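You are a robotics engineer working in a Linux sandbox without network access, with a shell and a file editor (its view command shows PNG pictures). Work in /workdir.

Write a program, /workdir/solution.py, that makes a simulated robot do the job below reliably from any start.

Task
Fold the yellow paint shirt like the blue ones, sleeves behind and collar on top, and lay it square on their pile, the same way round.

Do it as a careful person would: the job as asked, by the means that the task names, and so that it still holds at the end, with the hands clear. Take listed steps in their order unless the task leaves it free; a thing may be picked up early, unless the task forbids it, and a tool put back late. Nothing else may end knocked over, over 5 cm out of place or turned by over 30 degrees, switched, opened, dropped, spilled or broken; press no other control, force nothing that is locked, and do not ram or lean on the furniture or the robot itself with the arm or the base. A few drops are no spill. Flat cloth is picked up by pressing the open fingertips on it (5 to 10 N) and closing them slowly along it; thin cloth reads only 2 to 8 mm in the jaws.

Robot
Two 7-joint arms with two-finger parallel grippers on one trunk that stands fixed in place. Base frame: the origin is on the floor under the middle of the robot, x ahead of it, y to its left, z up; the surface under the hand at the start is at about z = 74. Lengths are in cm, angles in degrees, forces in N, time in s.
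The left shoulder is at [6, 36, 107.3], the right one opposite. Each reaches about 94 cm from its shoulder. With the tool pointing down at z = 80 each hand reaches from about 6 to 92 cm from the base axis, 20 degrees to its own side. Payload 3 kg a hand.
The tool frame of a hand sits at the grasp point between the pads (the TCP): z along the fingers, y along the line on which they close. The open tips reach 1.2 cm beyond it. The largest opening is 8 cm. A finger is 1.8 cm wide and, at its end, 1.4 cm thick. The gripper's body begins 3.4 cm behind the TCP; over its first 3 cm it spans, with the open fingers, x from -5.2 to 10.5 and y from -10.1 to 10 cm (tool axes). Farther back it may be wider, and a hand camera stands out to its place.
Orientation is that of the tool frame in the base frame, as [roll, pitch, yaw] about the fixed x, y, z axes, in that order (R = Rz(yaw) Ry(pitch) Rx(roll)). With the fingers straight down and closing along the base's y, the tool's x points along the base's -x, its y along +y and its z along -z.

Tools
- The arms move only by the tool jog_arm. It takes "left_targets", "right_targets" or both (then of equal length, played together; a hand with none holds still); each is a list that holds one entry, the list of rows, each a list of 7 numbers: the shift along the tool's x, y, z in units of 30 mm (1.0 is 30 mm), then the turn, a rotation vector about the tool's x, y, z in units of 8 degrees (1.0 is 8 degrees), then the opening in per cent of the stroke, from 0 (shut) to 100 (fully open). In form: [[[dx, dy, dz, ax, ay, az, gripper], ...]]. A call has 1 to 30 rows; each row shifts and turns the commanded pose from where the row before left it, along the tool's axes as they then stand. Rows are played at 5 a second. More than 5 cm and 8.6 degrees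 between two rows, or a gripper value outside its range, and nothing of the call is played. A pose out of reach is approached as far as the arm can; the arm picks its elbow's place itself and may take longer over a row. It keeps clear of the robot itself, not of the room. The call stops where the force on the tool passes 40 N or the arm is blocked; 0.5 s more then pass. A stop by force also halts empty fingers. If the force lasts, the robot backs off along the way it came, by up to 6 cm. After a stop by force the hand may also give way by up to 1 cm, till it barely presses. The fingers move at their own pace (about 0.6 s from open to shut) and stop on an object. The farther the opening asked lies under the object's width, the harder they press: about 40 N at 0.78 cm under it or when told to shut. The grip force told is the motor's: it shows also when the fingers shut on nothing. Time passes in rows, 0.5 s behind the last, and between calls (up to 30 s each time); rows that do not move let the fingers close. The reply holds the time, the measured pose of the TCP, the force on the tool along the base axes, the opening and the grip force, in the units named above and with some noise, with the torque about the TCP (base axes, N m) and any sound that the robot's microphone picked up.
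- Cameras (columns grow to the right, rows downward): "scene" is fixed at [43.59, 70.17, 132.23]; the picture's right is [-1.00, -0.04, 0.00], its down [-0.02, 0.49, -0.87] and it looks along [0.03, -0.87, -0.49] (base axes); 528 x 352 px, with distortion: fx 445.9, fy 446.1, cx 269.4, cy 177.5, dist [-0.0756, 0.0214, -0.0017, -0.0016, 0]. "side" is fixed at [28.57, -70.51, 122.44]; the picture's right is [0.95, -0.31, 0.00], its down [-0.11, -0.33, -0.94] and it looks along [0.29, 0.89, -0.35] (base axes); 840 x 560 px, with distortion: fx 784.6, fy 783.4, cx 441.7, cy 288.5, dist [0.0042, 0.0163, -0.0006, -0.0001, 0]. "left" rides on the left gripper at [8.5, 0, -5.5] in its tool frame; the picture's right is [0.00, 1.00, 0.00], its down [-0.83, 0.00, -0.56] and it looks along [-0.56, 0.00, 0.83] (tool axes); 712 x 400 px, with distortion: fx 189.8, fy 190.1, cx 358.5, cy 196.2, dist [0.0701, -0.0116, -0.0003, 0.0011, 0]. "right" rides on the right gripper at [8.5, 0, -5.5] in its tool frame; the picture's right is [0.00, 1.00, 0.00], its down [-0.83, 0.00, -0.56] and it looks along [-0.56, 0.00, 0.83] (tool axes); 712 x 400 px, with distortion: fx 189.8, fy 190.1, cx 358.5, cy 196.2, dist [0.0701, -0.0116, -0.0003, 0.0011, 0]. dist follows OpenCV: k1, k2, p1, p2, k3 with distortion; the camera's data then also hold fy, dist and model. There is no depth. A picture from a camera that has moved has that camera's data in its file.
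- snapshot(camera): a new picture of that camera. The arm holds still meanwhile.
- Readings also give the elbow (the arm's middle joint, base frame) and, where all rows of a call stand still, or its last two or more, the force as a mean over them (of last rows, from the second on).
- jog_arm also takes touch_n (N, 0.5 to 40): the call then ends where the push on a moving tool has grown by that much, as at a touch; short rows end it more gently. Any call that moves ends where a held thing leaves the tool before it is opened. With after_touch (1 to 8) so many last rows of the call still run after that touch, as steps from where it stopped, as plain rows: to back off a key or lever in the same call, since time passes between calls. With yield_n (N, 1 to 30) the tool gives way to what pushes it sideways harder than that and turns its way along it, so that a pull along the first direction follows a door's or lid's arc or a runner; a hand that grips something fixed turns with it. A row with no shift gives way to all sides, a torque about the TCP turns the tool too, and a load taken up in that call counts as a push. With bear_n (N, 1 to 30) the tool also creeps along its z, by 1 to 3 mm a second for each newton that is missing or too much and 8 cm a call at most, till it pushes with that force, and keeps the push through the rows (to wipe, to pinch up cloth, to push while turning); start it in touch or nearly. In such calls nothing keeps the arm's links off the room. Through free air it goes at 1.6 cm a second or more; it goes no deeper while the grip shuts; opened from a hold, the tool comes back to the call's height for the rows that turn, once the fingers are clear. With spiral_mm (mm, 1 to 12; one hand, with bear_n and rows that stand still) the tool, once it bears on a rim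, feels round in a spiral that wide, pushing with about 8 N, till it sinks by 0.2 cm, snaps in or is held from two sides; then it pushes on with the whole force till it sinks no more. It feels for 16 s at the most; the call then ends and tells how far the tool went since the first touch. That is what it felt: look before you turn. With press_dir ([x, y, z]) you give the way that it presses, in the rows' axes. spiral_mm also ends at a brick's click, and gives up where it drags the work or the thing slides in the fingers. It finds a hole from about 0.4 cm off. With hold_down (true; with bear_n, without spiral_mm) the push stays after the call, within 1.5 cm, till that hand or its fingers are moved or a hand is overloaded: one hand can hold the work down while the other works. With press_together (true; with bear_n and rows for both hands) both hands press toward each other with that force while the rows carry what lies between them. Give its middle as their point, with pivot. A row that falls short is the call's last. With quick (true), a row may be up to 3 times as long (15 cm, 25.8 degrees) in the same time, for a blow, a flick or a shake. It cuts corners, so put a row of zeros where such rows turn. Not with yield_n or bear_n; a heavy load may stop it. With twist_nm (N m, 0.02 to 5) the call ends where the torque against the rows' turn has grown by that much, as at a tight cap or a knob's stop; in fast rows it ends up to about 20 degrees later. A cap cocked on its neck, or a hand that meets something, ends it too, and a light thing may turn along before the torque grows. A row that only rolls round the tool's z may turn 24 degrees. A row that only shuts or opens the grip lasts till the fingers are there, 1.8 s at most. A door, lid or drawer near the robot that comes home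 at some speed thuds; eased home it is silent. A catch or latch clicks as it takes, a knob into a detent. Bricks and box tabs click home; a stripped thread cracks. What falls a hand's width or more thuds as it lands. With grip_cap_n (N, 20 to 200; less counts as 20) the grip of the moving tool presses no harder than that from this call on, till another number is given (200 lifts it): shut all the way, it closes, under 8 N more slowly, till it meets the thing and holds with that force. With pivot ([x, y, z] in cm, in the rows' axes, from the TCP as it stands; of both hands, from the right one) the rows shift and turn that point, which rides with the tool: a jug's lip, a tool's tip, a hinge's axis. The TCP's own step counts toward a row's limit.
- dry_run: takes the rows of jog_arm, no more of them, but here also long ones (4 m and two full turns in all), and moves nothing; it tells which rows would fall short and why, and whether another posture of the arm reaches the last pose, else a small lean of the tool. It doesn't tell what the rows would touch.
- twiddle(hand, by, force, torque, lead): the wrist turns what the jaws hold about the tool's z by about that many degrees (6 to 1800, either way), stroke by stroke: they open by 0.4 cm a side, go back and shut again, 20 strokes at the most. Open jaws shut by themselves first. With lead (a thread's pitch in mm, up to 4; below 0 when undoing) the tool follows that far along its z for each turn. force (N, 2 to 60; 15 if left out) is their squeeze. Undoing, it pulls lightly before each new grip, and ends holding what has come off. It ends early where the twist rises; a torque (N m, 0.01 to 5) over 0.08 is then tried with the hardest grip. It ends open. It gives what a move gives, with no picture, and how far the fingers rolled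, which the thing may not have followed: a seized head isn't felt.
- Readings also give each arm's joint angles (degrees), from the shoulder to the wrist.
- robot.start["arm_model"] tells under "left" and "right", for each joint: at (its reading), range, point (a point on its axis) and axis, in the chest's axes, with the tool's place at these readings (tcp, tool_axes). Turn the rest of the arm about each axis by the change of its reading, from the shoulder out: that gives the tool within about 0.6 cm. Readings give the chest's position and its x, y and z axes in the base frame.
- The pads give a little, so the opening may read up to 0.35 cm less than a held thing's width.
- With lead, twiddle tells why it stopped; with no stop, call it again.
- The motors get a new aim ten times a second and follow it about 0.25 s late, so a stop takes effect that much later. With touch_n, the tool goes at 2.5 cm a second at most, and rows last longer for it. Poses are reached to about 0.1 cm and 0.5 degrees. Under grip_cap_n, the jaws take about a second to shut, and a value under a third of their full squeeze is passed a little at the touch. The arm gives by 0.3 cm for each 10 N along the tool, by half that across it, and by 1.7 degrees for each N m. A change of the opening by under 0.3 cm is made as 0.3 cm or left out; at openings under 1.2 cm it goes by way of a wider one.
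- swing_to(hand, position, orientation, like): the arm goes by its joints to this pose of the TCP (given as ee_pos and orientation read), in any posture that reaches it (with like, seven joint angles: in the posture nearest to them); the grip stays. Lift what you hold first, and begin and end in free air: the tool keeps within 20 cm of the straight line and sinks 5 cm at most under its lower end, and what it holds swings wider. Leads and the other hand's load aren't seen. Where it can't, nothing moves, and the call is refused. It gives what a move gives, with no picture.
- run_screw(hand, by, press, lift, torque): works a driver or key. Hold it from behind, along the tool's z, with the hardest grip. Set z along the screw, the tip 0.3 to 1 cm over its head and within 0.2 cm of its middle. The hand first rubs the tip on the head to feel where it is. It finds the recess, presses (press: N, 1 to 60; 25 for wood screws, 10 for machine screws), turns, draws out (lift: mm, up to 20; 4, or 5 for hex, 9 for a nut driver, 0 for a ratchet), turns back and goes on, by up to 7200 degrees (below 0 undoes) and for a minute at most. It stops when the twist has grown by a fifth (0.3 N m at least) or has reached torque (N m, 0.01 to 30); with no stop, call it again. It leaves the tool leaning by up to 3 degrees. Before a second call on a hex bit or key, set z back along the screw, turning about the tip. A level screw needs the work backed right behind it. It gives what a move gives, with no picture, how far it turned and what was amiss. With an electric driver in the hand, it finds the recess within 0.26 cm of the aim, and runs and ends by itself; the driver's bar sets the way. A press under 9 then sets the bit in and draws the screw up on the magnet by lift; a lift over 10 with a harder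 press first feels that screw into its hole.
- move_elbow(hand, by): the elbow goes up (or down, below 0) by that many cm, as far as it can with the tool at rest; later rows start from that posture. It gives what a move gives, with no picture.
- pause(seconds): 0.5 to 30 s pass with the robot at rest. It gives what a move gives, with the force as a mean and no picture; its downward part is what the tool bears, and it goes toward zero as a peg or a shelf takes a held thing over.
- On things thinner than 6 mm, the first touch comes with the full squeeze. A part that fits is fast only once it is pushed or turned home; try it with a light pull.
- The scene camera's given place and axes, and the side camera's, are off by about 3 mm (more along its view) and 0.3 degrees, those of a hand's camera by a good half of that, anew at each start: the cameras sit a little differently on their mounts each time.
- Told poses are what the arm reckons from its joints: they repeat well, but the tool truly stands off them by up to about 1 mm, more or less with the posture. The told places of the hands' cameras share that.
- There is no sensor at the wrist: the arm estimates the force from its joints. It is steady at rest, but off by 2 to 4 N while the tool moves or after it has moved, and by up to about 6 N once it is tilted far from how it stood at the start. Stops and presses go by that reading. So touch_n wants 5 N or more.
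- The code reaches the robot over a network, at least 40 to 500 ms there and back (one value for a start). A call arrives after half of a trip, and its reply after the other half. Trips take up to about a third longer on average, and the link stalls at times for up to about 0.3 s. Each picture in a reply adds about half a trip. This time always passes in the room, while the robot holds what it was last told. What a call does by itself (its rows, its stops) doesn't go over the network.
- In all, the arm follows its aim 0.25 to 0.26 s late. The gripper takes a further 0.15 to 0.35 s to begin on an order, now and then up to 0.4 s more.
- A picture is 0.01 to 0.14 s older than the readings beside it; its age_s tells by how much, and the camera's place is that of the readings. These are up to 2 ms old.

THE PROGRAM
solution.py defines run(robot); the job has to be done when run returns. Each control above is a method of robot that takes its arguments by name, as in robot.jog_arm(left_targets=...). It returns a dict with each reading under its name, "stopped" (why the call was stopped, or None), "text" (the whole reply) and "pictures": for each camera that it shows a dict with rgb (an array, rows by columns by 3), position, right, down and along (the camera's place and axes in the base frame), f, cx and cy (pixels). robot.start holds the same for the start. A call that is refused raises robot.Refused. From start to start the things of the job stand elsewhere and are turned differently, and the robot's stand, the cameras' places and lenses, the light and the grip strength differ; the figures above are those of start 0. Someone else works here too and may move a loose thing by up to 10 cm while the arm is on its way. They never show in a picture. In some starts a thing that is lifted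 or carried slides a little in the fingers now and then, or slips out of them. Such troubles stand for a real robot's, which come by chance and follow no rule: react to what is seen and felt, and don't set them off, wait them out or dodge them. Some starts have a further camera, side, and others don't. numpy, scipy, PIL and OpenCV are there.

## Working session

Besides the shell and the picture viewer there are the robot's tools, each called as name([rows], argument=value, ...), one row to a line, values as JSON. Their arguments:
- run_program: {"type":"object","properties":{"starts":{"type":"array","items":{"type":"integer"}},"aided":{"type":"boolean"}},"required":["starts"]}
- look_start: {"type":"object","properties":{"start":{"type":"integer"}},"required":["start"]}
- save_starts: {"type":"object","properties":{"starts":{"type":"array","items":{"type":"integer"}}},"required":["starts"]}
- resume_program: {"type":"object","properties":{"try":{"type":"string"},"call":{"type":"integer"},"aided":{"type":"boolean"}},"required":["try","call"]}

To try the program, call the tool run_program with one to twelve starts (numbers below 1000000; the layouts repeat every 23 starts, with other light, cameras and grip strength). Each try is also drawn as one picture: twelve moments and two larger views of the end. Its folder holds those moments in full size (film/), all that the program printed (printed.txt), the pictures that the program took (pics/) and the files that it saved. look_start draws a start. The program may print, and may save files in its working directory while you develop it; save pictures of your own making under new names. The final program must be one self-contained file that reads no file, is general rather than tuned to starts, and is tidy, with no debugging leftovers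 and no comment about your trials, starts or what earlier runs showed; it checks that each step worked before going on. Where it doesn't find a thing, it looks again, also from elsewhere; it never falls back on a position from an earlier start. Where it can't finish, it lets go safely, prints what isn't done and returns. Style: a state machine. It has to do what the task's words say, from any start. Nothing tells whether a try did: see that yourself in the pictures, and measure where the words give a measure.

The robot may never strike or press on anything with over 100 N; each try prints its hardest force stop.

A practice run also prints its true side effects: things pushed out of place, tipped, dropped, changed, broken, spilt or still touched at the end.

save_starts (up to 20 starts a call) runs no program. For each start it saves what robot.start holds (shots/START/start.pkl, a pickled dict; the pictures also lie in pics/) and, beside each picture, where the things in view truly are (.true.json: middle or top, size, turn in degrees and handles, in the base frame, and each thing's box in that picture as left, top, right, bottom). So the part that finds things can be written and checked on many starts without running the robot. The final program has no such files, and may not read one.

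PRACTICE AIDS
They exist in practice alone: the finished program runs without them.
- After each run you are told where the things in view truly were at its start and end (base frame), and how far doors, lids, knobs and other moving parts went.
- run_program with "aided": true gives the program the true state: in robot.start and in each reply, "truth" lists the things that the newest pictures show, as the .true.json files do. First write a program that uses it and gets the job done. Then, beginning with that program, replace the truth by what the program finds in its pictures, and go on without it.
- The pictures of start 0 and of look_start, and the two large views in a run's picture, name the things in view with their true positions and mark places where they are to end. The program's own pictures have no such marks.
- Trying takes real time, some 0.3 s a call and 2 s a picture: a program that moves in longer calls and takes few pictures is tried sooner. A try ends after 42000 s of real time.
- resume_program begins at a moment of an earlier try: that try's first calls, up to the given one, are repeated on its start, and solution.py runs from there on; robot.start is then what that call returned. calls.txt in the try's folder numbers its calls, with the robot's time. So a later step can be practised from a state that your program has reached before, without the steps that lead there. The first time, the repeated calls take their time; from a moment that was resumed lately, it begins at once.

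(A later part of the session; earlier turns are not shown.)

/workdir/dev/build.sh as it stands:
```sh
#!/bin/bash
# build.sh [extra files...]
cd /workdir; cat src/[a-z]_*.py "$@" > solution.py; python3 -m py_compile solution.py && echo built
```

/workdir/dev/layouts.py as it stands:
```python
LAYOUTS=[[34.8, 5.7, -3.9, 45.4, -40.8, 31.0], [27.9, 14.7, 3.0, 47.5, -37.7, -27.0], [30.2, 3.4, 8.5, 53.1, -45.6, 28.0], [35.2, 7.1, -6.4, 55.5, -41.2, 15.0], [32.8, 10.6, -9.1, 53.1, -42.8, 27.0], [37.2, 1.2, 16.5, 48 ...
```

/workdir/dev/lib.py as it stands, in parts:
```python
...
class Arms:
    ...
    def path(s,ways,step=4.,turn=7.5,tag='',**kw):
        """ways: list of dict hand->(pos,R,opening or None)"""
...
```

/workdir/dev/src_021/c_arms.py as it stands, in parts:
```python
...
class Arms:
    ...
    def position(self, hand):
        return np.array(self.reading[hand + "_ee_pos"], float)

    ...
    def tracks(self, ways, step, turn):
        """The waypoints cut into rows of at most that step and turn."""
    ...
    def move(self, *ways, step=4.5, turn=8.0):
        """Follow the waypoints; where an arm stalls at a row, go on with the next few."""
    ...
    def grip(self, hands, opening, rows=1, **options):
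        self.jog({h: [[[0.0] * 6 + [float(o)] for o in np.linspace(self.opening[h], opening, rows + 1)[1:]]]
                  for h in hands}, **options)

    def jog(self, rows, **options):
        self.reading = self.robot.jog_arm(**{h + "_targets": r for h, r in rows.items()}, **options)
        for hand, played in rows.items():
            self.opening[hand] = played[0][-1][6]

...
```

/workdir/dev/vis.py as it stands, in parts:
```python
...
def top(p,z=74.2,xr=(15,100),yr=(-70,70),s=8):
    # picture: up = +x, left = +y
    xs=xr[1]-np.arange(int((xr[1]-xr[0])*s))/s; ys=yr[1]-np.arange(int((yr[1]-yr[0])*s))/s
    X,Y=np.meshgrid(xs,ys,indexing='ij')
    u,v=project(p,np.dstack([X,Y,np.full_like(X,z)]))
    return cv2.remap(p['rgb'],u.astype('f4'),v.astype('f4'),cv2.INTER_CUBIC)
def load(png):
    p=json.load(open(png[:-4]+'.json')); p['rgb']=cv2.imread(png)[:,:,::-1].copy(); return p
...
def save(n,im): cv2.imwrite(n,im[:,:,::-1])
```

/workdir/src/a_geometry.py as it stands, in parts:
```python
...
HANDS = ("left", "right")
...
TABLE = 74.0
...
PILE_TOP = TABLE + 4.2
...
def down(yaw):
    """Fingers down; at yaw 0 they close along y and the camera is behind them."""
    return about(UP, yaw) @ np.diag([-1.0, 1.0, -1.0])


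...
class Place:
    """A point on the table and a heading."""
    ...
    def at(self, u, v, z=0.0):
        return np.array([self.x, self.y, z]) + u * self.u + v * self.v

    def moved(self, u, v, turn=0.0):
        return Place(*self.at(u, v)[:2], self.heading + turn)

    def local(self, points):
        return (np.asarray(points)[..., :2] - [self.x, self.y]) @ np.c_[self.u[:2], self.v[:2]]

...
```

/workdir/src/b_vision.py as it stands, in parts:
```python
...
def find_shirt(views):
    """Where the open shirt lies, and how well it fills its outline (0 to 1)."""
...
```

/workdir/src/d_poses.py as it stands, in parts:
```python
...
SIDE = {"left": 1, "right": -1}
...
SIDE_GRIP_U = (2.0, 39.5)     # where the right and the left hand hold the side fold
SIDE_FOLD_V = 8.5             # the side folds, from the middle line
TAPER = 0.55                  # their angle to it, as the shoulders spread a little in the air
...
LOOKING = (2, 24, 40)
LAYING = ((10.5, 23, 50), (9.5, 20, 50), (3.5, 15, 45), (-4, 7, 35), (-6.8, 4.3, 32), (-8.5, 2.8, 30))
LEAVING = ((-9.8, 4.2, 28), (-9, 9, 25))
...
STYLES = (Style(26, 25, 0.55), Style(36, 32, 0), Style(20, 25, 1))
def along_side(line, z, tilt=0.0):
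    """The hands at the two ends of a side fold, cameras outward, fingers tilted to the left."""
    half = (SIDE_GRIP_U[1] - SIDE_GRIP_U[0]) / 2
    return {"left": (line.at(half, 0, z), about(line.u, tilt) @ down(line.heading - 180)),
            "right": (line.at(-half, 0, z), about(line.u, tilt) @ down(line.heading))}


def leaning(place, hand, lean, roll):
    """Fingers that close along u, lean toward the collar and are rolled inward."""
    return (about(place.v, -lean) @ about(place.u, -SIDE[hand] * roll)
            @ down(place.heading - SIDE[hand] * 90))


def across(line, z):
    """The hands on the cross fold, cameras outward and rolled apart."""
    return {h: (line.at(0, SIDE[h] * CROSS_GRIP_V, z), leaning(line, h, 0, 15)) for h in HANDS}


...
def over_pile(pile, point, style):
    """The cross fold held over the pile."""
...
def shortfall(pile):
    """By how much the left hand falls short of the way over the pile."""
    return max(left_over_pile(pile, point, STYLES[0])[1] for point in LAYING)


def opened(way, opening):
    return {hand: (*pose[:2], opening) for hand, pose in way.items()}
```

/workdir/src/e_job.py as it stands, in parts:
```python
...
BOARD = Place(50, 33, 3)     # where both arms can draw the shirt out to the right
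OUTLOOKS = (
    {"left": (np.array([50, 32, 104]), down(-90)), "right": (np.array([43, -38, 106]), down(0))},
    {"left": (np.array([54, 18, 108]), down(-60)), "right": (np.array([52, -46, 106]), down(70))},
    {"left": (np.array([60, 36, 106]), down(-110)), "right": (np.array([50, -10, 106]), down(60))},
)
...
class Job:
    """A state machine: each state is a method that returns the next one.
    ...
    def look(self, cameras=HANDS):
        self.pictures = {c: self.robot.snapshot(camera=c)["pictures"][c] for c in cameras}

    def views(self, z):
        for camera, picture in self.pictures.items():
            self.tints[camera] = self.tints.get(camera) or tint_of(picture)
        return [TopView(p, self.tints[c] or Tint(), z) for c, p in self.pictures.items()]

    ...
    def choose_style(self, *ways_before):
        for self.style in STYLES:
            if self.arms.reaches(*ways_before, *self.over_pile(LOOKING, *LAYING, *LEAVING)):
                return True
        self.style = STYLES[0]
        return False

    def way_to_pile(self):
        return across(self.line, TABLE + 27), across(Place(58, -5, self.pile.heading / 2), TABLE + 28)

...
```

View /workdir/dev/m1.png

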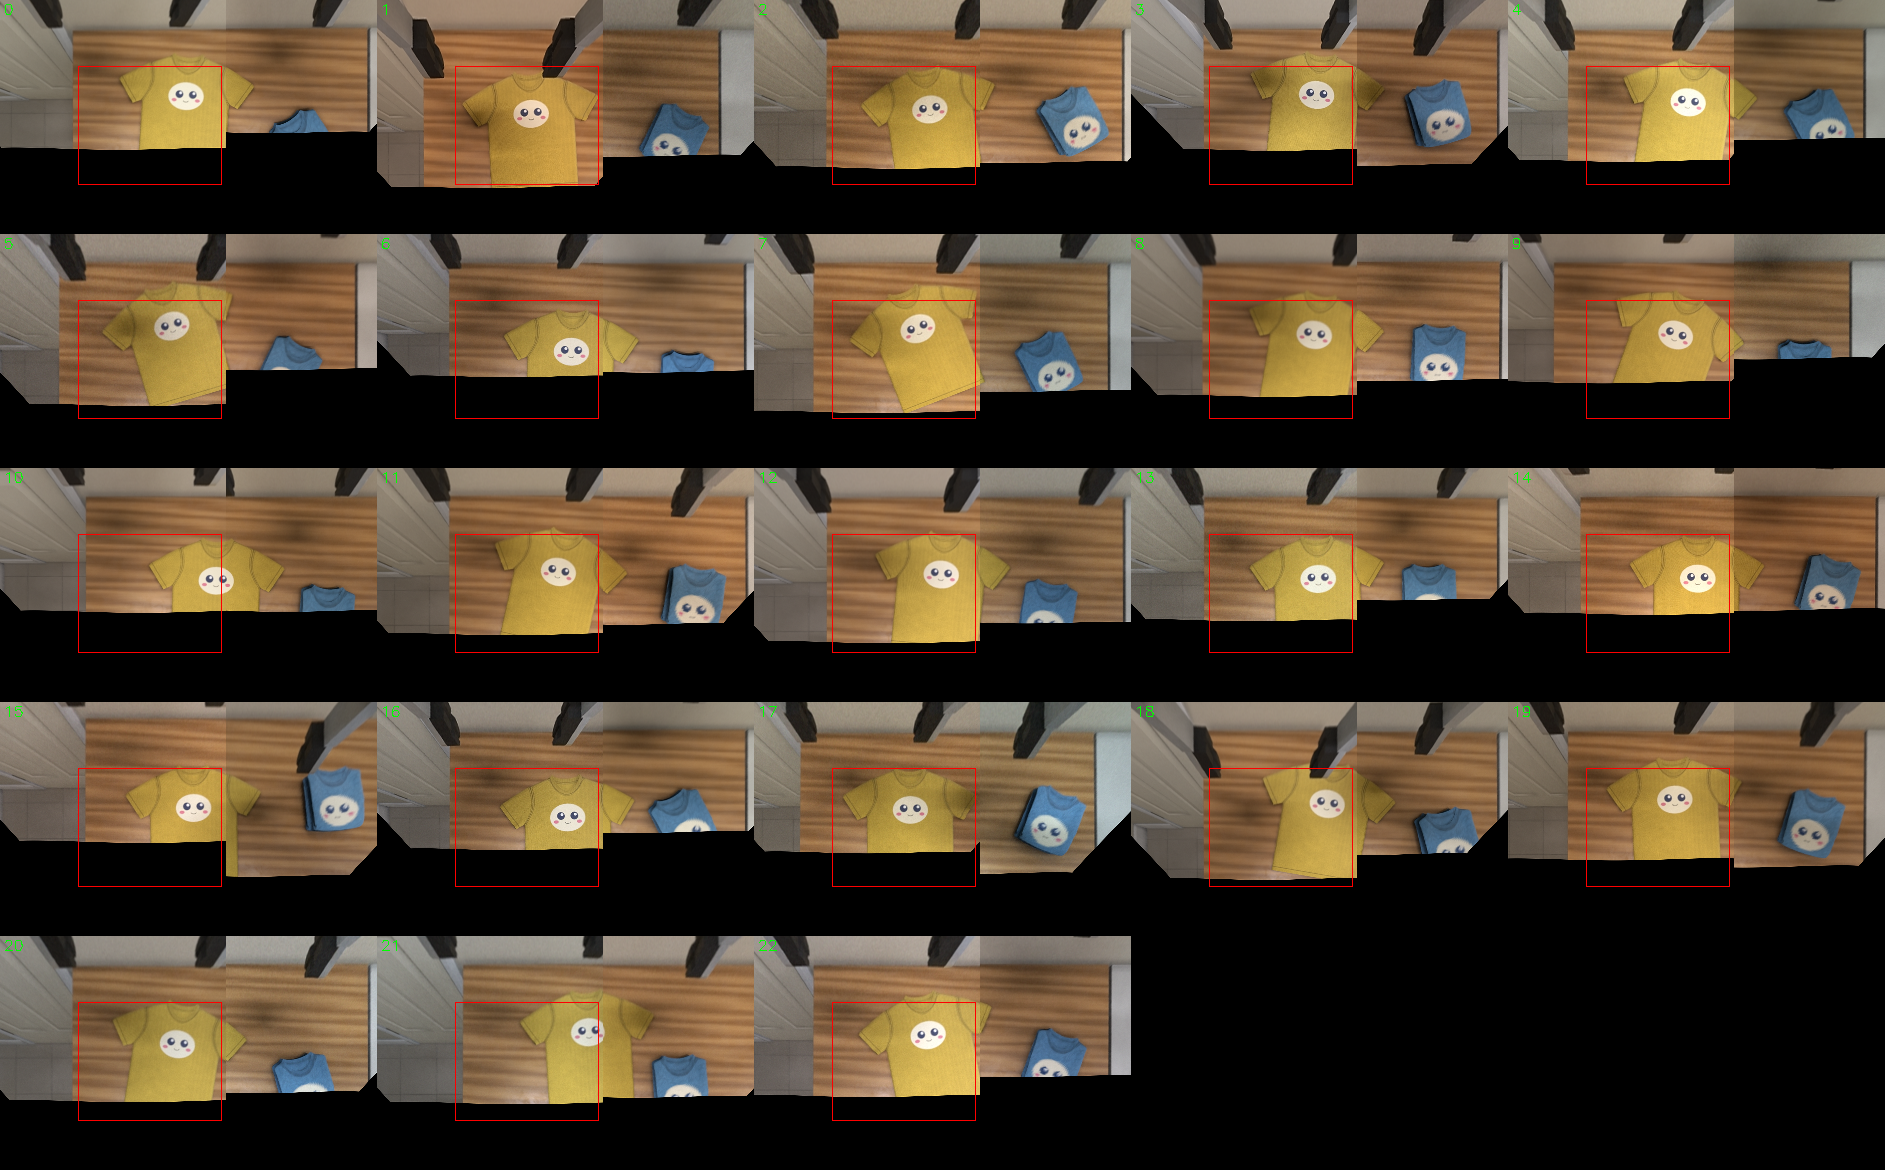

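```bash
cd /workdir && cat > dev/e22.py <<'E'

import re
def dry(A,ways):
    rows={h+'_targets':A.rows(h,[(*w[h][:2],50) for w in ways],limited=False) for h in ways[0]}
    try: t=A.robot.dry_run(**rows)['text'].replace('\n',' / ')
    except A.robot.Refused as e: return 'REFUSED '+str(e)[:100]
    if 'fall short' not in t: return ''
    t=re.sub(r'; (another|no clear)[^/]*','',t).replace(' hand would fall short','').replace('the arm would meet','meet').replace('every row is in reach','OK')
    return t[:300]
def run(robot):
    J=Job(robot); A=J.arms; f=open('log.txt','w'); rng=np.random.default_rng(int(abs(A.position('left')[0])*100))
    P=lambda *a:print(*a,file=f,flush=True)
    held=lambda right,height,tilt=0:along_side(BOARD.moved(0,-right),TABLE+height,tilt)
    for i in range(70):
        c=Place(rng.uniform(48,62),rng.uniform(-11,19),rng.uniform(-26,26)); sh=c.moved(-23.2,0)
        line=sh.moved(np.mean(SIDE_GRIP_U),SIDE_FOLD_V,-TAPER)
        r=dry(A,[{"left":(np.array([58,25,98]),down(-90),50),"right":(np.array([42,-10,98]),down(line.heading),50)},along_side(line,TABLE+12),along_side(line,TABLE+1.5),along_side(line.moved(0,-4),TABLE+26),held(3,37,20),held(0,37,20)])
        P('SHIRT',c,r or 'ok')
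    J.line=s=Place(50.5,15.5,3)
    A.move({h:(s.at(0,17*SIDE[h],TABLE+30),leaning(s,h,0,0),100) for h in HANDS},opened(across(s,TABLE+15),90))
    far=[]
    for i in range(70):
        J.pile=pile=Place(rng.uniform(40,63),rng.uniform(-54,-32),rng.uniform(-35,35)); note=''
        for k in range(3):
            if shortfall(J.pile)<2.8 and J.choose_style(*J.way_to_pile()): break
            goals=[J.pile.moved(0,sft) for sft in range(4,21)]
            J.pile=next((g for g in goals if shortfall(g)<1),goals[-1]); note+=f' slide {pile.local(J.pile.at(0,0))[1]:.0f}'
        else: note+=' FAIL'
        q=J.pile
        r=dry(A,[*J.way_to_pile(),*J.over_pile(LOOKING,*LAYING,*LEAVING),{"left":(np.array([q.x,q.y+24,PILE_TOP+20]),leaning(q,"left",15,25)),"right":(q.at(-3,-10,PILE_TOP+20),leaning(q,"right",0,10))},{"left":OUTLOOKS[0]["left"],"right":(q.at(-1,0,PILE_TOP+29),down(q.heading))}])
        P('PILE',pile,STYLES.index(J.style),note,r or 'ok'); far.append((pile,q))
    A.move(opened(across(s,TABLE+28),90),opened({"left":OUTLOOKS[0]["left"],"right":(np.array([50,-42,107]),down(0))},100))
    for pile,q in far:
        view=lambda p:{"right":(p.at(-1,0,PILE_TOP+29),down(p.heading))}
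        if q is not pile:
            for a,b in ((pile,q),(q,pile)):
                st=b.local(a.at(0,0))[1]; side=np.sign(st); R=leaning(b,"right",0,15 if side<0 else -32)
                be=lambda v,g,h:{"right":(b.at(0,v+side*(10.3+g),TABLE+h),R)}
                r=dry(A,[view(a),be(st,4.5,20),be(st,3.5,1.75),be(0,0,1.75),be(0,4.5,20),view(b)])
                P('SLIDE',a,'to',b,r or 'ok')
        for side in (-1,1):
            be=lambda v,h:{"right":(q.at(6.5,side*v,PILE_TOP+h),leaning(q,"right",0,-15*side))}
            r=dry(A,[view(q),be(14,12),be(14,1.8),be(8.2,1.8),be(14,14),view(q)])
            P('PAT',q,side,r or 'ok')
E
dev/build.sh dev/e22.py
```

```text
built
```

run_program(starts=[0,5,10], aided=true)

```text
start 0: the program ran to its end; ended at 58 s after 435 calls; force stops 0; side effects: none; picture: runs/027_start0/film.png
truly, at the start (base frame, cm): yellow paint shirt middle [57.9, 4.1, 74.2], its own corners (two of the hem, then the upper outer ends) [[35.9, 22.3, 74.2], [33.7, -11.0, 74.2], [67.6, -21.9, 74.3], [71.1, 28.5, 74.3]], the middle of its top edge [78.1, 2.7, 74.2], 100% lying open; folded blue paint shirt middle [45.4, -40.8, 77.1], turned -59.0 degrees; folded blue paint shirt middle [45.9, -40.3, 75.0], turned -61.0 degrees
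truly, at the end (base frame, cm): yellow paint shirt middle [57.9, 4.1, 74.2], its own corners (two of the hem, then the upper outer ends) [[35.9, 22.3, 74.2], [33.7, -11.0, 74.2], [67.6, -21.9, 74.3], [71.1, 28.5, 74.3]], the middle of its top edge [78.1, 2.7, 74.2], 100% lying open; folded blue paint shirt middle [45.4, -40.8, 77.1], turned -59.0 degrees; folded blue paint shirt middle [45.9, -40.3, 75.0], turned -61.0 degrees

start 5: the program ran to its end; ended at 70 s after 424 calls; force stops 0; side effects: none; picture: runs/027_start5/film.png
truly, at the start (base frame, cm): yellow paint shirt middle [59.4, 7.8, 74.2], its own corners (two of the hem, then the upper outer ends) [[32.5, 17.2, 74.2], [41.9, -14.8, 74.2], [77.6, -13.2, 74.3], [63.2, 35.2, 74.3]], the middle of its top edge [78.8, 13.5, 74.2], 100% lying open; folded blue paint shirt middle [48.1, -35.0, 77.1], turned -117.0 degrees; folded blue paint shirt middle [49.0, -34.6, 75.0], turned -119.0 degrees
truly, at the end (base frame, cm): yellow paint shirt middle [59.4, 7.8, 74.2], its own corners (two of the hem, then the upper outer ends) [[32.5, 17.2, 74.2], [41.9, -14.8, 74.2], [77.6, -13.2, 74.3], [63.2, 35.2, 74.3]], the middle of its top edge [78.8, 13.5, 74.2], 100% lying open; folded blue paint shirt middle [48.1, -35.0, 77.1], turned -117.0 degrees; folded blue paint shirt middle [49.0, -34.6, 75.0], turned -119.0 degrees

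start 10: the program ran to its end; ended at 54 s after 444 calls; force stops 0; side effects: none; picture: runs/027_start10/film.png
truly, at the start (base frame, cm): yellow paint shirt middle [51.3, -7.8, 74.2], its own corners (two of the hem, then the upper outer ends) [[28.6, 9.4, 74.2], [27.7, -23.8, 74.2], [62.1, -33.3, 74.3], [63.4, 17.1, 74.3]], the middle of its top edge [71.6, -8.3, 74.2], 100% lying open; folded blue paint shirt middle [43.3, -48.7, 77.1], turned -95.0 degrees; folded blue paint shirt middle [44.3, -48.9, 75.0], turned -98.0 degrees
truly, at the end (base frame, cm): yellow paint shirt middle [51.3, -7.8, 74.2], its own corners (two of the hem, then the upper outer ends) [[28.6, 9.4, 74.2], [27.7, -23.8, 74.2], [62.1, -33.3, 74.3], [63.4, 17.1, 74.3]], the middle of its top edge [71.6, -8.3, 74.2], 100% lying open; folded blue paint shirt middle [43.3, -48.7, 77.1], turned -95.0 degrees; folded blue paint shirt middle [44.3, -48.9, 75.0], turned -98.0 degrees
```

```bash
cd /workdir && cat runs/024_*/log.txt > dev/sweep.txt; for k in SHIRT PILE SLIDE PAT; do echo $k $(grep -c "^$k" dev/sweep.txt) ok $(grep "^$k" dev/sweep.txt | grep -c " ok$"); done; grep -v " ok$" dev/sweep.txt | cut -c1-230 | head -70; grep -c FAIL dev/sweep.txt
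```

```text
SHIRT 0 ok 0
PILE 0 ok 0
SLIDE 0 ok 0
PAT 0 ok 0
0cat: 'runs/024_*/log.txt': No such file or directory
```

```bash
cd /workdir && cat runs/027_*/log.txt > dev/sweep.txt; for k in SHIRT PILE SLIDE PAT; do echo $k $(grep -c "^$k" dev/sweep.txt) ok $(grep "^$k" dev/sweep.txt | grep -c " ok$"); done; grep -v " ok$" dev/sweep.txt | sort | cut -c1-250 | head -70; grep -c FAIL dev/sweep.txt
```

```text
SHIRT 210 ok 189
PILE 210 ok 203
SLIDE 196 ok 174
PAT 420 ok 402
PAT (67.3, -22.5) at -31.7 degrees 1 right: row 2, 3, 5 (row 2: the arm is stretched; short by 1.6 cm and 6.0 degrees
PAT (69.1, -20.4) at -23.1 degrees 1 right: row 2, 3, 5, 6 (row 2: the arm is stretched; short by 3.5 cm and 13.0 degrees
PAT (70.0, -19.3) at -32.2 degrees 1 right: row 2, 3, 4, 5, 6 (row 2: the arm is stretched; short by 6.8 cm and 27.0 degrees
PAT (71.0, -19.1) at -25.0 degrees 1 right: row 2, 3, 4, 5, 6 (row 2: the arm is stretched; short by 7.1 cm and 28.0 degrees
PAT (71.6, -17.2) at -24.1 degrees 1 right: row 2, 3, 4, 5, 6 (row 2: the arm is stretched; short by 8.8 cm and 34.0 degrees
PAT (72.3, -16.6) at -28.3 degrees 1 right: row 2, 3, 4, 5, 6 (row 2: the arm is stretched; short by 10.5 cm and 41.0 degrees
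PAT (83.3, 1.5) at -24.1 degrees -1 right: row 1, 2, 4, 6 (row 1: the arm is stretched; short by 8.5 cm and 3.0 degrees
PAT (83.3, 1.5) at -24.1 degrees 1 right: row 1, 2, 3, 4, 5, 6 (row 1: the arm is stretched; short by 8.5 cm and 3.0 degrees
PAT (87.2, -0.6) at -32.6 degrees -1 right: row 1, 2, 4, 6 (row 1: the arm is stretched; short by 11.4 cm and 6.0 degrees
PAT (87.2, -0.6) at -32.6 degrees 1 right: row 1, 2, 3, 4, 5, 6 (row 1: the arm is stretched; short by 11.4 cm and 6.0 degrees
PAT (92.1, 7.2) at -29.7 degrees -1 right: row 1, 2, 3, 4, 5, 6 (row 1: the arm is stretched; short by 20.0 cm and 9.0 degrees
PAT (92.1, 7.2) at -29.7 degrees 1 right: row 1, 2, 3, 4, 5, 6 (row 1: the arm is stretched; short by 20.0 cm and 9.0 degrees
PAT (92.1, 8.2) at -34.6 degrees -1 right: row 1, 2, 3, 4, 5, 6 (row 1: the arm is stretched; short by 20.6 cm and 11.0 degrees
PAT (92.1, 8.2) at -34.6 degrees 1 right: row 1, 2, 3, 4, 5, 6 (row 1: the arm is stretched; short by 20.6 cm and 11.0 degrees
PAT (92.9, 8.5) at -32.5 degrees -1 right: row 1, 2, 3, 4, 5, 6 (row 1: the arm is stretched; short by 21.4 cm and 10.0 degrees
PAT (92.9, 8.5) at -32.5 degrees 1 right: row 1, 2, 3, 4, 5, 6 (row 1: the arm is stretched; short by 21.4 cm and 10.0 degrees
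PAT (95.2, 12.3) at -32.6 degrees -1 right: row 1, 2, 3, 4, 5, 6 (row 1: the arm is stretched; short by 25.6 cm and 12.0 degrees
PAT (95.2, 12.3) at -32.6 degrees 1 right: row 1, 2, 3, 4, 5, 6 (row 1: the arm is stretched; short by 25.6 cm and 12.0 degrees
PILE (42.5, -52.6) at 31.0 degrees 0  slide 5 slide 9 slide 13 FAIL left: row 3, 6, 7 (row 3: meet the other arm; short by 2.0 cm and 2.0 degrees/ right: row 7 (row 7: meet the other arm; short by 9.9 cm and 11.0 degrees
PILE (54.9, -51.2) at -32.6 degrees 0  slide 20 slide 40 slide 60 FAIL left: row 12 (row 12: the arm is stretched; short by 6.0 cm and 0.0 degrees/ right: row 13 (row 13: the arm is stretched; short by 8.8 cm and 57.0 degrees
PILE (58.0, -41.2) at -34.6 degrees 0  slide 20 slide 40 slide 60 FAIL left: row 12, 13 (row 12: the arm is stretched; short by 15.0 cm and 1.0 degrees/ right: row 12, 13 (row 12: the arm is stretched; short by 5.4 cm and 10.0 degrees
PILE (58.8, -53.3) at -24.1 degrees 0  slide 20 slide 40 slide 60 FAIL right: row 13 (row 13: the arm is stretched; short by 6.6 cm and 43.0 degrees
PILE (60.7, -42.1) at -32.5 degrees 0  slide 20 slide 40 slide 60 FAIL left: row 12, 13 (row 12: the arm is stretched; short by 15.7 cm and 1.0 degrees/ right: row 12, 13 (row 12: the arm is stretched; short by 6.5 cm and 12.0 degrees
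PILE (62.4, -44.9) at -29.7 degrees 0  slide 20 slide 40 slide 60 FAIL left: row 12, 13 (row 12: the arm is stretched; short by 15.5 cm and 1.0 degrees/ right: row 12, 13 (row 12: the arm is stretched; short by 4.6 cm and 9.0 degrees
PILE (62.8, -38.2) at -32.6 degrees 0  slide 20 slide 40 slide 60 FAIL left: row 12, 13 (row 12: the arm is stretched; short by 16.6 cm and 1.0 degrees/ right: row 3, 4, 5, 6, 7, 8, 9, 10, 12, 13 (row 3: the arm is stretched; short by 2.1 cm and 2.0 
SHIRT (55.3, -6.3) at -23.0 degrees left: row 4 (row 4: meet the other arm; short by 1.9 cm and 0.0 degrees
SHIRT (56.0, -8.1) at -21.8 degrees left: row 3, 4 (row 3: meet the other arm; short by 3.4 cm and 0.0 degrees/ right: row 4 (row 4: meet the other arm; short by 2.6 cm and 0.0 degrees
SHIRT (56.2, -10.6) at -23.8 degrees left: row 2, 3, 4, 5 (row 2: meet the other arm; short by 2.3 cm and 6.0 degrees/ right: row 2, 3, 4, 5, 6 (row 2: meet the other arm; short by 0.4 cm and 0.0 degrees
SHIRT (56.4, -10.4) at -16.9 degrees left: row 3, 4, 6 (row 3: meet the other arm; short by 8.2 cm and 0.0 degrees/ right: row 4 (row 4: meet the other arm; short by 5.9 cm and 0.0 degrees
SHIRT (58.1, -4.8) at -21.0 degrees left: row 3, 4 (row 3: meet the other arm; short by 4.6 cm and 0.0 degrees/ right: row 4 (row 4: meet the other arm; short by 5.0 cm and 0.0 degrees
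SHIRT (58.2, -6.5) at -20.0 degrees left: row 2, 3, 4 (row 2: the arm is stretched; short by 0.4 cm and 1.0 degrees
SHIRT (58.5, -5.6) at -9.4 degrees left: row 4 (row 4: the arm is stretched; short by 1.3 cm and 0.0 degrees
SHIRT (59.1, -8.0) at -25.1 degrees left: row 2, 3, 4, 5 (row 2: the arm is stretched; short by 3.5 cm and 10.0 degrees
SHIRT (59.4, -2.0) at -17.8 degrees left: row 4 (row 4: meet the other arm; short by 4.8 cm and 0.0 degrees/ right: row 4 (row 4: meet the other arm; short by 0.6 cm and 0.0 degrees
SHIRT (59.7, -10.3) at -10.2 degrees left: row 2, 3, 4, 5 (row 2: the arm is stretched; short by 1.7 cm and 4.0 degrees/ right: row 5 (row 5: meet the other arm; short by 31.8 cm and 23.0 degrees
SHIRT (59.8, -8.1) at -23.0 degrees left: row 2, 3, 4, 5 (row 2: the arm is stretched; short by 3.7 cm and 10.0 degrees
SHIRT (59.9, -4.7) at -18.0 degrees left: row 2, 3, 4 (row 2: meet the other arm; short by 1.4 cm and 4.0 degrees/ right: row 2, 3, 4, 5, 6 (row 2: meet the other arm; short by 0.8 cm and 0.0 degrees
SHIRT (60.1, -2.0) at -15.9 degrees left: row 4 (row 4: meet the other arm; short by 6.2 cm and 0.0 degrees/ right: row 4 (row 4: meet the other arm; short by 2.3 cm and 0.0 degrees
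SHIRT (60.2, -6.0) at -9.0 degrees left: row 3, 4 (row 3: the arm is stretched; short by 1.2 cm and 0.0 degrees/ right: row 4 (row 4: meet the other arm; short by 0.9 cm and 0.0 degrees
SHIRT (60.4, -2.9) at -12.8 degrees left: row 4 (row 4: meet the other arm; short by 7.5 cm and 0.0 degrees
SHIRT (60.4, -5.9) at -23.9 degrees left: row 2, 3, 4, 5 (row 2: the arm is stretched; short by 3.2 cm and 9.0 degrees
SHIRT (60.5, 0.6) at -16.6 degrees left: row 4 (row 4: meet the other arm; short by 2.3 cm and 0.0 degrees
SHIRT (60.8, -4.7) at -6.6 degrees left: row 4 (row 4: the arm is stretched; short by 7.5 cm and 0.0 degrees
SHIRT (60.8, -5.8) at -1.0 degrees left: row 4 (row 4: the arm is stretched; short by 4.1 cm and 0.0 degrees
SHIRT (61.4, -8.8) at -2.8 degrees left: row 2, 3, 4, 5 (row 2: the arm is stretched; short by 0.6 cm and 1.0 degrees
SHIRT (61.5, 2.0) at -18.5 degrees left: row 3, 4 (row 3: meet the other arm; short by 3.5 cm and 0.0 degrees/ right: row 4 (row 4: meet the other arm; short by 6.4 cm and 0.0 degrees
SLIDE (35.8, -41.5) at 31.0 degrees to (42.5, -52.6) at 31.0 degrees right: row 2, 3, 4, 5, 6 (row 2: meet the robot's body; short by 4.1 cm and 19.0 degrees
SLIDE (38.0, -44.5) at 22.9 degrees to (41.1, -51.9) at 22.9 degrees right: row 5 (row 5: meet the robot's body; short by 2.1 cm and 0.0 degrees
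SLIDE (39.9, -48.9) at 26.6 degrees to (41.7, -52.5) at 26.6 degrees right: row 2, 3, 4, 5, 6 (row 2: meet the robot's body; short by 2.3 cm and 12.0 degrees
SLIDE (54.9, -51.2) at -32.6 degrees to (87.2, -0.6) at -32.6 degrees right: row 6 (row 6: the arm is stretched; short by 9.7 cm and 44.0 degrees
SLIDE (58.0, -41.2) at -34.6 degrees to (92.1, 8.2) at -34.6 degrees right: row 4, 5, 6 (row 4: the arm is stretched; short by 4.9 cm and 0.0 degrees
SLIDE (58.8, -53.3) at -24.1 degrees to (83.3, 1.5) at -24.1 degrees right: row 6 (row 6: the arm is stretched; short by 7.3 cm and 33.0 degrees
SLIDE (60.7, -42.1) at -32.5 degrees to (92.9, 8.5) at -32.5 degrees right: row 4, 5, 6 (row 4: the arm is stretched; short by 6.5 cm and 0.0 degrees
SLIDE (62.4, -44.9) at -29.7 degrees to (92.1, 7.2) at -29.7 degrees right: row 4, 5, 6 (row 4: the arm is stretched; short by 5.8 cm and 0.0 degrees
SLIDE (62.8, -38.2) at -32.6 degrees to (95.2, 12.3) at -32.6 degrees right: row 4, 5, 6 (row 4: the arm is stretched; short by 10.8 cm and 0.0 degrees
SLIDE (66.2, -22.2) at -30.6 degrees to (57.0, -37.7) at -30.6 degrees right: row 2, 3 (row 2: the arm is stretched; short by 3.1 cm and 15.0 degrees
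SLIDE (67.3, -22.5) at -31.7 degrees to (56.8, -39.5) at -31.7 degrees right: row 2, 3 (row 2: the arm is stretched; short by 4.5 cm and 21.0 degrees
SLIDE (69.1, -20.4) at -23.1 degrees to (55.0, -53.5) at -23.1 degrees right: row 2, 3 (row 2: the arm is stretched; short by 5.4 cm and 25.0 degrees
SLIDE (70.0, -19.3) at -32.2 degrees to (59.4, -36.2) at -32.2 degrees right: row 2, 3, 4 (row 2: the arm is stretched; short by 8.6 cm and 40.0 degrees
SLIDE (71.0, -19.1) at -25.0 degrees to (62.5, -37.3) at -25.0 degrees right: row 2, 3, 4 (row 2: the arm is stretched; short by 8.5 cm and 40.0 degrees
SLIDE (71.6, -17.2) at -24.1 degrees to (55.2, -53.7) at -24.1 degrees right: row 2, 3, 4 (row 2: the arm is stretched; short by 9.7 cm and 46.0 degrees
SLIDE (72.3, -16.6) at -28.3 degrees to (53.3, -51.8) at -28.3 degrees right: row 2, 3, 4 (row 2: the arm is stretched; short by 11.1 cm and 52.0 degrees
SLIDE (83.3, 1.5) at -24.1 degrees to (58.8, -53.3) at -24.1 degrees right: row 1, 2, 3, 4 (row 1: the arm is stretched; short by 8.5 cm and 3.0 degrees
SLIDE (87.2, -0.6) at -32.6 degrees to (54.9, -51.2) at -32.6 degrees right: row 1, 2, 3, 4 (row 1: the arm is stretched; short by 11.4 cm and 6.0 degrees
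SLIDE (92.1, 7.2) at -29.7 degrees to (62.4, -44.9) at -29.7 degrees right: row 1, 2, 3, 4 (row 1: the arm is stretched; short by 20.0 cm and 9.0 degrees
SLIDE (92.1, 8.2) at -34.6 degrees to (58.0, -41.2) at -34.6 degrees right: row 1, 2, 3, 4 (row 1: the arm is stretched; short by 20.6 cm and 11.0 degrees
SLIDE (92.9, 8.5) at -32.5 degrees to (60.7, -42.1) at -32.5 degrees right: row 1, 2, 3, 4 (row 1: the arm is stretched; short by 21.4 cm and 10.0 degrees
SLIDE (95.2, 12.3) at -32.6 degrees to (62.8, -38.2) at -32.6 degrees right: row 1, 2, 3, 4 (row 1: the arm is stretched; short by 25.6 cm and 12.0 degrees
8
```

```bash
cd /workdir && cat > dev/t18.py <<'E'
import numpy as np
ns={}; exec(''.join(open(f'src/{n}.py').read() for n in ('a_geometry','d_poses')),ns); globals().update({k:v for k,v in ns.items() if not k.startswith('__')})
from multiprocessing import Pool
def one(a):
    p=Place(*a)
    if shortfall(p)<2.8: return '   .     '
    t=p.local(np.array([50,-15.])); sl=np.clip(t[0]/t[1],-.4,.4)
    G=[p.moved(sl*d,d) for d in range(4,25,2)]
    for d,g in zip(range(4,25,2),G):
        if shortfall(g)<1: return '%2d:%2.0f,%3.0f'%(d,g.x,g.y)
    return ' X %4.1f  '%min(map(shortfall,G))
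P=Pool(8)
for h in (-33,-25,-15,0,15,31):
    print('heading',h,'   x =',[42,46,50,54,58,62])
    for y in (-34,-38,-42,-46,-50,-54): print(y,' | '.join(P.map(one,[(x,y,h) for x in (42,46,50,54,58,62)])))
E
python3 dev/t18.py
```

```text
heading -33    x = [42, 46, 50, 54, 58, 62]
-34    .      |    .      |    .      |    .      |  4:59,-30 | 10:64,-23
-38    .      |    .      |    .      |  4:55,-34 | 10:60,-27 | 14:65,-23
-42    .      |    .      |  6:51,-36 | 10:56,-31 | 14:61,-27 | 20:66,-21
-46  4:43,-42 |  6:47,-40 | 10:52,-35 | 14:57,-31 | 18:62,-27 |  X  1.0  
-50  8:44,-42 | 12:49,-37 | 14:53,-35 | 18:58,-31 | 24:63,-25 |  X  3.5  
-54 12:45,-41 | 16:49,-37 | 20:54,-33 | 24:59,-29 |  X  3.0   |  X  6.0  
heading -25    x = [42, 46, 50, 54, 58, 62]
-34    .      |    .      |    .      |    .      |    .      |  6:62,-28
-38    .      |    .      |    .      |    .      |  6:58,-32 | 10:63,-27
-42    .      |    .      |  4:50,-38 |  6:54,-36 | 10:59,-31 | 14:63,-27
-46    .      |  4:47,-42 |  8:50,-37 | 10:55,-35 | 14:59,-31 | 18:63,-27
-50  6:43,-44 |  8:47,-42 | 10:51,-39 | 14:55,-35 | 18:59,-31 | 22:63,-26
-54 12:44,-42 | 12:47,-41 | 14:51,-39 | 18:55,-35 | 22:59,-30 |  X  1.5  
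heading -15    x = [42, 46, 50, 54, 58, 62]
-34    .      |    .      |    .      |    .      |    .      |  4:61,-30
-38    .      |    .      |    .      |    .      |  4:57,-34 |  6:61,-32
-42    .      |    .      |    .      |  4:53,-38 |  6:57,-36 | 10:61,-31
-46    .      |    .      |  4:50,-42 |  8:53,-37 | 10:57,-35 | 14:60,-31
-50  4:43,-46 |  6:47,-44 |  8:50,-42 | 10:53,-39 | 14:56,-35 | 16:60,-33
-54  8:44,-46 | 10:47,-44 | 12:50,-42 | 14:52,-39 | 16:56,-37 | 20:59,-33
heading 0    x = [42, 46, 50, 54, 58, 62]
-34    .      |    .      |    .      |    .      |    .      |    .     
-38    .      |    .      |    .      |    .      |    .      |  4:60,-34
-42    .      |    .      |    .      |    .      |  4:57,-38 |  6:60,-36
-46    .      |    .      |    .      |  4:53,-42 |  6:56,-40 |  8:59,-38
-50    .      |  4:46,-46 |  6:50,-44 |  8:53,-42 | 10:56,-40 | 12:58,-38
-54  4:43,-50 |  8:47,-46 | 10:50,-44 | 12:53,-42 | 14:55,-40 | 16:57,-38
heading 15    x = [42, 46, 50, 54, 58, 62]
-34    .      |    .      |    .      |    .      |    .      |    .     
-38    .      |    .      |    .      |    .      |    .      |    .     
-42    .      |    .      |    .      |    .      |    .      |  4:60,-38
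-46    .      |    .      |    .      |    .      |  4:57,-42 |  6:60,-40
-50    .      |    .      |  4:50,-46 |  4:54,-46 |  8:56,-42 | 10:59,-41
-54  4:43,-50 |  4:46,-50 |  6:50,-48 |  8:53,-46 | 10:56,-44 | 14:58,-41
heading 31    x = [42, 46, 50, 54, 58, 62]
-34    .      |    .      |    .      |    .      |    .      |    .     
-38    .      |    .      |    .      |    .      |    .      |    .     
-42    .      |    .      |    .      |    .      |    .      |  4:60,-38
-46    .      |    .      |    .      |  4:53,-42 |  4:57,-42 |  6:60,-40
-50  4:41,-46 |  4:45,-46 |  4:49,-46 |  6:53,-44 |  8:56,-42 | 10:59,-40
-54  6:41,-48 |  6:45,-48 |  8:49,-45 | 10:52,-43 | 10:56,-44 | 12:58,-42
```

```bash
cd /workdir && cat > dev/e23.py <<'E'

def run(robot):
    J=Job(robot); A=J.arms; f=open('log.txt','w'); P=lambda *a:print(*a,file=f,flush=True)
    b=max([t for t in robot.start['truth'] if 'blue' in t['name']],key=lambda t:t['centre'][2])
    i=int(np.argmin([np.hypot(L[3]-b['centre'][0],L[4]-b['centre'][1])+abs(L[5]-b['yaw']-90) for L in LAYOUTS]))
    u,v,bear,op,turn={21:(31,19,5,60,0),18:(31,19,5,60,8),10:(26,13,5,100,0),8:(31,19,8,30,0),4:(29,16,5,100,10),3:(31,19,3,60,5)}[i]
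    sh,m=find_shirt(J.views(TABLE+.3)); P(i,(u,v,bear,op,turn),sh,m)
    a=sh.moved(u,v); b=Place(a.x-2,a.y+10,a.heading+turn)
    pose=lambda p,z:{"left":(p.at(0,0,TABLE+z),down(p.heading-90),op)}
    A.move(pose(a,14),pose(a,2.1))
    A.grip(["left"],op,rows=5,bear_n=bear); P(A.position('left'),A.reading['left_ft_force'])
    z=A.position('left')[2]-TABLE
    A.jog({"left":A.rows("left",A.tracks([pose(b,z)],0.8,8)["left"])},bear_n=bear); P(A.position('left'),A.reading['left_ft_force'],A.reading['stopped'])
    A.move(pose(b,12),step=3); A.move(opened(OUTLOOKS[0],100)); J.look()
    s2,m=find_shirt(J.views(TABLE+.3)); P(s2,m,'centre moved',s2.at(23,0)-sh.at(23,0))
E
dev/build.sh dev/layouts.py dev/e23.py
```

```text
built
```

run_program(starts=[21,18,10,8,4,3], aided=true)

```text
start 21: the program ran to its end; ended at 14 s after 7 calls; force stops 0; side effects: none; picture: runs/028_start21/film.png
truly, at the start (base frame, cm): yellow paint shirt middle [57.6, -6.1, 74.2], its own corners (two of the hem, then the upper outer ends) [[33.5, 9.2, 74.2], [35.5, -24.0, 74.2], [70.5, -30.6, 74.3], [67.6, 19.8, 74.3]], the middle of its top edge [77.9, -4.9, 74.2], 100% lying open; folded blue paint shirt middle [42.6, -40.2, 77.1], turned -87.0 degrees; folded blue paint shirt middle [43.7, -39.6, 75.0], turned -89.0 degrees
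truly, at the end (base frame, cm): yellow paint shirt middle [57.8, 3.3, 74.2], its own corners (two of the hem, then the upper outer ends) [[32.1, 15.2, 74.2], [38.7, -17.4, 74.2], [73.2, -19.5, 74.2], [64.9, 30.0, 74.1]], the middle of its top edge [77.5, 6.9, 74.2], 100% lying open; folded blue paint shirt middle [42.6, -40.2, 77.1], turned -87.0 degrees; folded blue paint shirt middle [43.7, -39.6, 75.0], turned -89.0 degrees

start 18: the program ran to its end; ended at 12 s after 7 calls; force stops 0; side effects: none; picture: runs/028_start18/film.png
truly, at the start (base frame, cm): yellow paint shirt middle [55.5, 0.7, 74.2], its own corners (two of the hem, then the upper outer ends) [[35.6, 21.1, 74.2], [29.8, -11.7, 74.2], [62.5, -26.1, 74.3], [71.1, 23.6, 74.3]], the middle of its top edge [75.5, -2.8, 74.2], 100% lying open; folded blue paint shirt middle [47.0, -44.4, 77.1], turned -77.0 degrees; folded blue paint shirt middle [48.1, -43.2, 75.0], turned -80.0 degrees
truly, at the end (base frame, cm): yellow paint shirt middle [57.0, 8.9, 74.2], its own corners (two of the hem, then the upper outer ends) [[33.6, 25.0, 74.2], [34.5, -8.3, 74.2], [68.3, -16.2, 74.2], [68.2, 34.2, 74.2]], the middle of its top edge [77.0, 9.1, 74.2], 100% lying open; folded blue paint shirt middle [47.0, -44.4, 77.1], turned -77.0 degrees; folded blue paint shirt middle [48.1, -43.2, 75.0], turned -80.0 degrees

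start 10: the program ran to its end; ended at 13 s after 7 calls; force stops 0; side effects: none; picture: runs/028_start10/film.png
truly, at the start (base frame, cm): yellow paint shirt middle [51.3, -7.8, 74.2], its own corners (two of the hem, then the upper outer ends) [[28.6, 9.4, 74.2], [27.7, -23.8, 74.2], [62.1, -33.3, 74.3], [63.4, 17.1, 74.3]], the middle of its top edge [71.6, -8.3, 74.2], 100% lying open; folded blue paint shirt middle [43.3, -48.7, 77.1], turned -95.0 degrees; folded blue paint shirt middle [44.3, -48.9, 75.0], turned -98.0 degrees
truly, at the end (base frame, cm): yellow paint shirt middle [49.9, 2.0, 74.2], its own corners (two of the hem, then the upper outer ends) [[26.6, 18.2, 74.2], [27.8, -15.1, 74.2], [60.9, -23.1, 74.2], [61.4, 27.2, 74.2]], the middle of its top edge [69.9, 2.0, 74.2], 100% lying open; folded blue paint shirt middle [43.3, -48.7, 77.1], turned -95.0 degrees; folded blue paint shirt middle [44.3, -48.9, 75.0], turned -98.0 degrees

start 8: the program ran to its end; ended at 13 s after 7 calls; force stops 0; side effects: none; picture: runs/028_start8/film.png
truly, at the start (base frame, cm): yellow paint shirt middle [56.1, 5.5, 74.2], its own corners (two of the hem, then the upper outer ends) [[36.0, 25.8, 74.2], [30.5, -7.0, 74.2], [63.2, -21.3, 74.3], [71.6, 28.5, 74.3]], the middle of its top edge [76.1, 2.1, 74.2], 100% lying open; folded blue paint shirt middle [52.9, -41.6, 77.1], turned -93.0 degrees; folded blue paint shirt middle [53.9, -41.6, 75.0], turned -96.0 degrees
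truly, at the end (base frame, cm): yellow paint shirt middle [57.4, 13.8, 74.2], its own corners (two of the hem, then the upper outer ends) [[34.0, 29.8, 74.2], [35.1, -3.5, 74.2], [69.0, -11.1, 74.2], [69.0, 38.8, 74.2]], the middle of its top edge [77.4, 14.3, 74.2], 100% lying open; folded blue paint shirt middle [52.9, -41.6, 77.1], turned -93.0 degrees; folded blue paint shirt middle [53.9, -41.6, 75.0], turned -96.0 degrees

start 4: the program ran to its end; ended at 13 s after 7 calls; force stops 0; side effects: none; picture: runs/028_start4/film.png
truly, at the start (base frame, cm): yellow paint shirt middle [55.7, 6.9, 74.2], its own corners (two of the hem, then the upper outer ends) [[35.4, 27.0, 74.2], [30.2, -5.9, 74.2], [63.1, -19.8, 74.3], [71.0, 30.0, 74.3]], the middle of its top edge [75.7, 3.7, 74.2], 100% lying open; folded blue paint shirt middle [53.1, -42.8, 77.1], turned -63.0 degrees; folded blue paint shirt middle [53.7, -42.3, 75.0], turned -66.0 degrees
truly, at the end (base frame, cm): yellow paint shirt middle [56.7, 15.3, 74.2], its own corners (two of the hem, then the upper outer ends) [[32.9, 30.8, 74.2], [34.7, -2.4, 74.2], [68.7, -9.5, 74.2], [67.3, 41.0, 74.2]], the middle of its top edge [76.8, 16.0, 74.2], 100% lying open; folded blue paint shirt middle [53.1, -42.8, 77.1], turned -63.0 degrees; folded blue paint shirt middle [53.7, -42.3, 75.0], turned -66.0 degrees

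start 3: the program ran to its end; ended at 14 s after 7 calls; force stops 0; side effects: none; picture: runs/028_start3/film.png
truly, at the start (base frame, cm): yellow paint shirt middle [58.2, 4.5, 74.2], its own corners (two of the hem, then the upper outer ends) [[37.1, 23.6, 74.2], [33.3, -9.5, 74.2], [66.8, -21.9, 74.3], [72.4, 28.2, 74.3]], the middle of its top edge [78.4, 2.2, 74.2], 100% lying open; folded blue paint shirt middle [55.5, -41.2, 77.1], turned -75.0 degrees; folded blue paint shirt middle [56.5, -39.9, 75.0], turned -78.0 degrees
truly, at the end (base frame, cm): yellow paint shirt middle [59.3, 12.9, 74.2], its own corners (two of the hem, then the upper outer ends) [[35.2, 27.8, 74.2], [37.8, -5.4, 74.2], [71.9, -11.6, 74.2], [69.4, 38.7, 74.2]], the middle of its top edge [79.3, 14.1, 74.2], 100% lying open; folded blue paint shirt middle [55.5, -41.2, 77.1], turned -75.0 degrees; folded blue paint shirt middle [56.5, -39.9, 75.0], turned -78.0 degrees
```

```bash
cd /workdir && tail -n 5 runs/028_*/log.txt; python3 - <<'E'
import sys,glob; sys.path.insert(0,'dev')
from vis import *
ims=[top(load(sorted(glob.glob(d+'/pics/*left.png'))[-1]),74,(22,88),(-35,50),6) for d in sorted(glob.glob('runs/028_*'))]
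save('dev/m1.png',np.vstack([np.hstack(ims[:3]),np.hstack(ims[3:])]))
E
```

```text
==> runs/028_start10/log.txt <==
10 (26, 13, 5, 100, 0) (28.3, -7.2) at -1.4 degrees 0.9852180339985218
[54.58  5.13 75.52] [-0.3, 1.1, 4.2]
[52.65 15.18 75.49] [1.2, -3.1, 5.2] None
(26.5, 1.8) at -0.3 degrees 0.9775005031193399 centre moved [-1.78967461  9.44752373  0.        ]

==> runs/028_start18/log.txt <==
18 (31, 19, 5, 60, 8) (32.6, 5.0) at -10.0 degrees 0.9756933375836787
[66.43 18.34 75.66] [0.5, 0.4, 2.0]
[64.6  28.36 75.52] [1.9, -2.5, 3.2] None
(33.7, 8.4) at 0.8 degrees 0.9754227290601651 centre moved [1.4132863  7.67233737 0.        ]

==> runs/028_start21/log.txt <==
21 (31, 19, 5, 60, 0) (34.5, -7.5) at 3.4 degrees 0.9877471001470348
[64.35 13.28 75.59] [-0.2, 1.0, 1.9]
[62.34 23.32 75.5 ] [-0.4, -2.0, 3.9] None
(34.9, -1.0) at 10.3 degrees 0.9759800771208226 centre moved [0.02728128 9.2518961  0.        ]

==> runs/028_start3/log.txt <==
3 (31, 19, 3, 60, 5) (35.3, 7.2) at -6.4 degrees 0.9855024301084202
[68.3  22.64 75.51] [-2.2, 0.2, 3.8]
[66.16 32.69 75.49] [-0.1, -2.9, 2.7] None
(36.3, 11.5) at 3.8 degrees 0.9712347988774556 centre moved [1.0083979  8.31079868 0.        ]

==> runs/028_start4/log.txt <==
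4 (29, 16, 5, 100, 10) (32.8, 10.7) at -9.4 degrees 0.9861572788124402
[64.   21.78 75.46] [0.3, -0.1, 4.6]
[61.95 31.73 75.47] [2.0, -2.0, 5.0] None
(33.5, 14.1) at 2.3 degrees 0.9660246951929797 centre moved [1.06537533 8.11070567 0.        ]

==> runs/028_start8/log.txt <==
8 (31, 19, 8, 30, 0) (33.5, 9.5) at -10.0 degrees 0.9897959183673469
[67.42 22.79 75.46] [-2.2, -0.4, 8.0]
[65.36 32.71 75.43] [0.1, -2.5, 7.5] None
(34.4, 12.9) at 0.8 degrees 0.9753768447636335 centre moved [1.28857803 7.71133816 0.        ]
```

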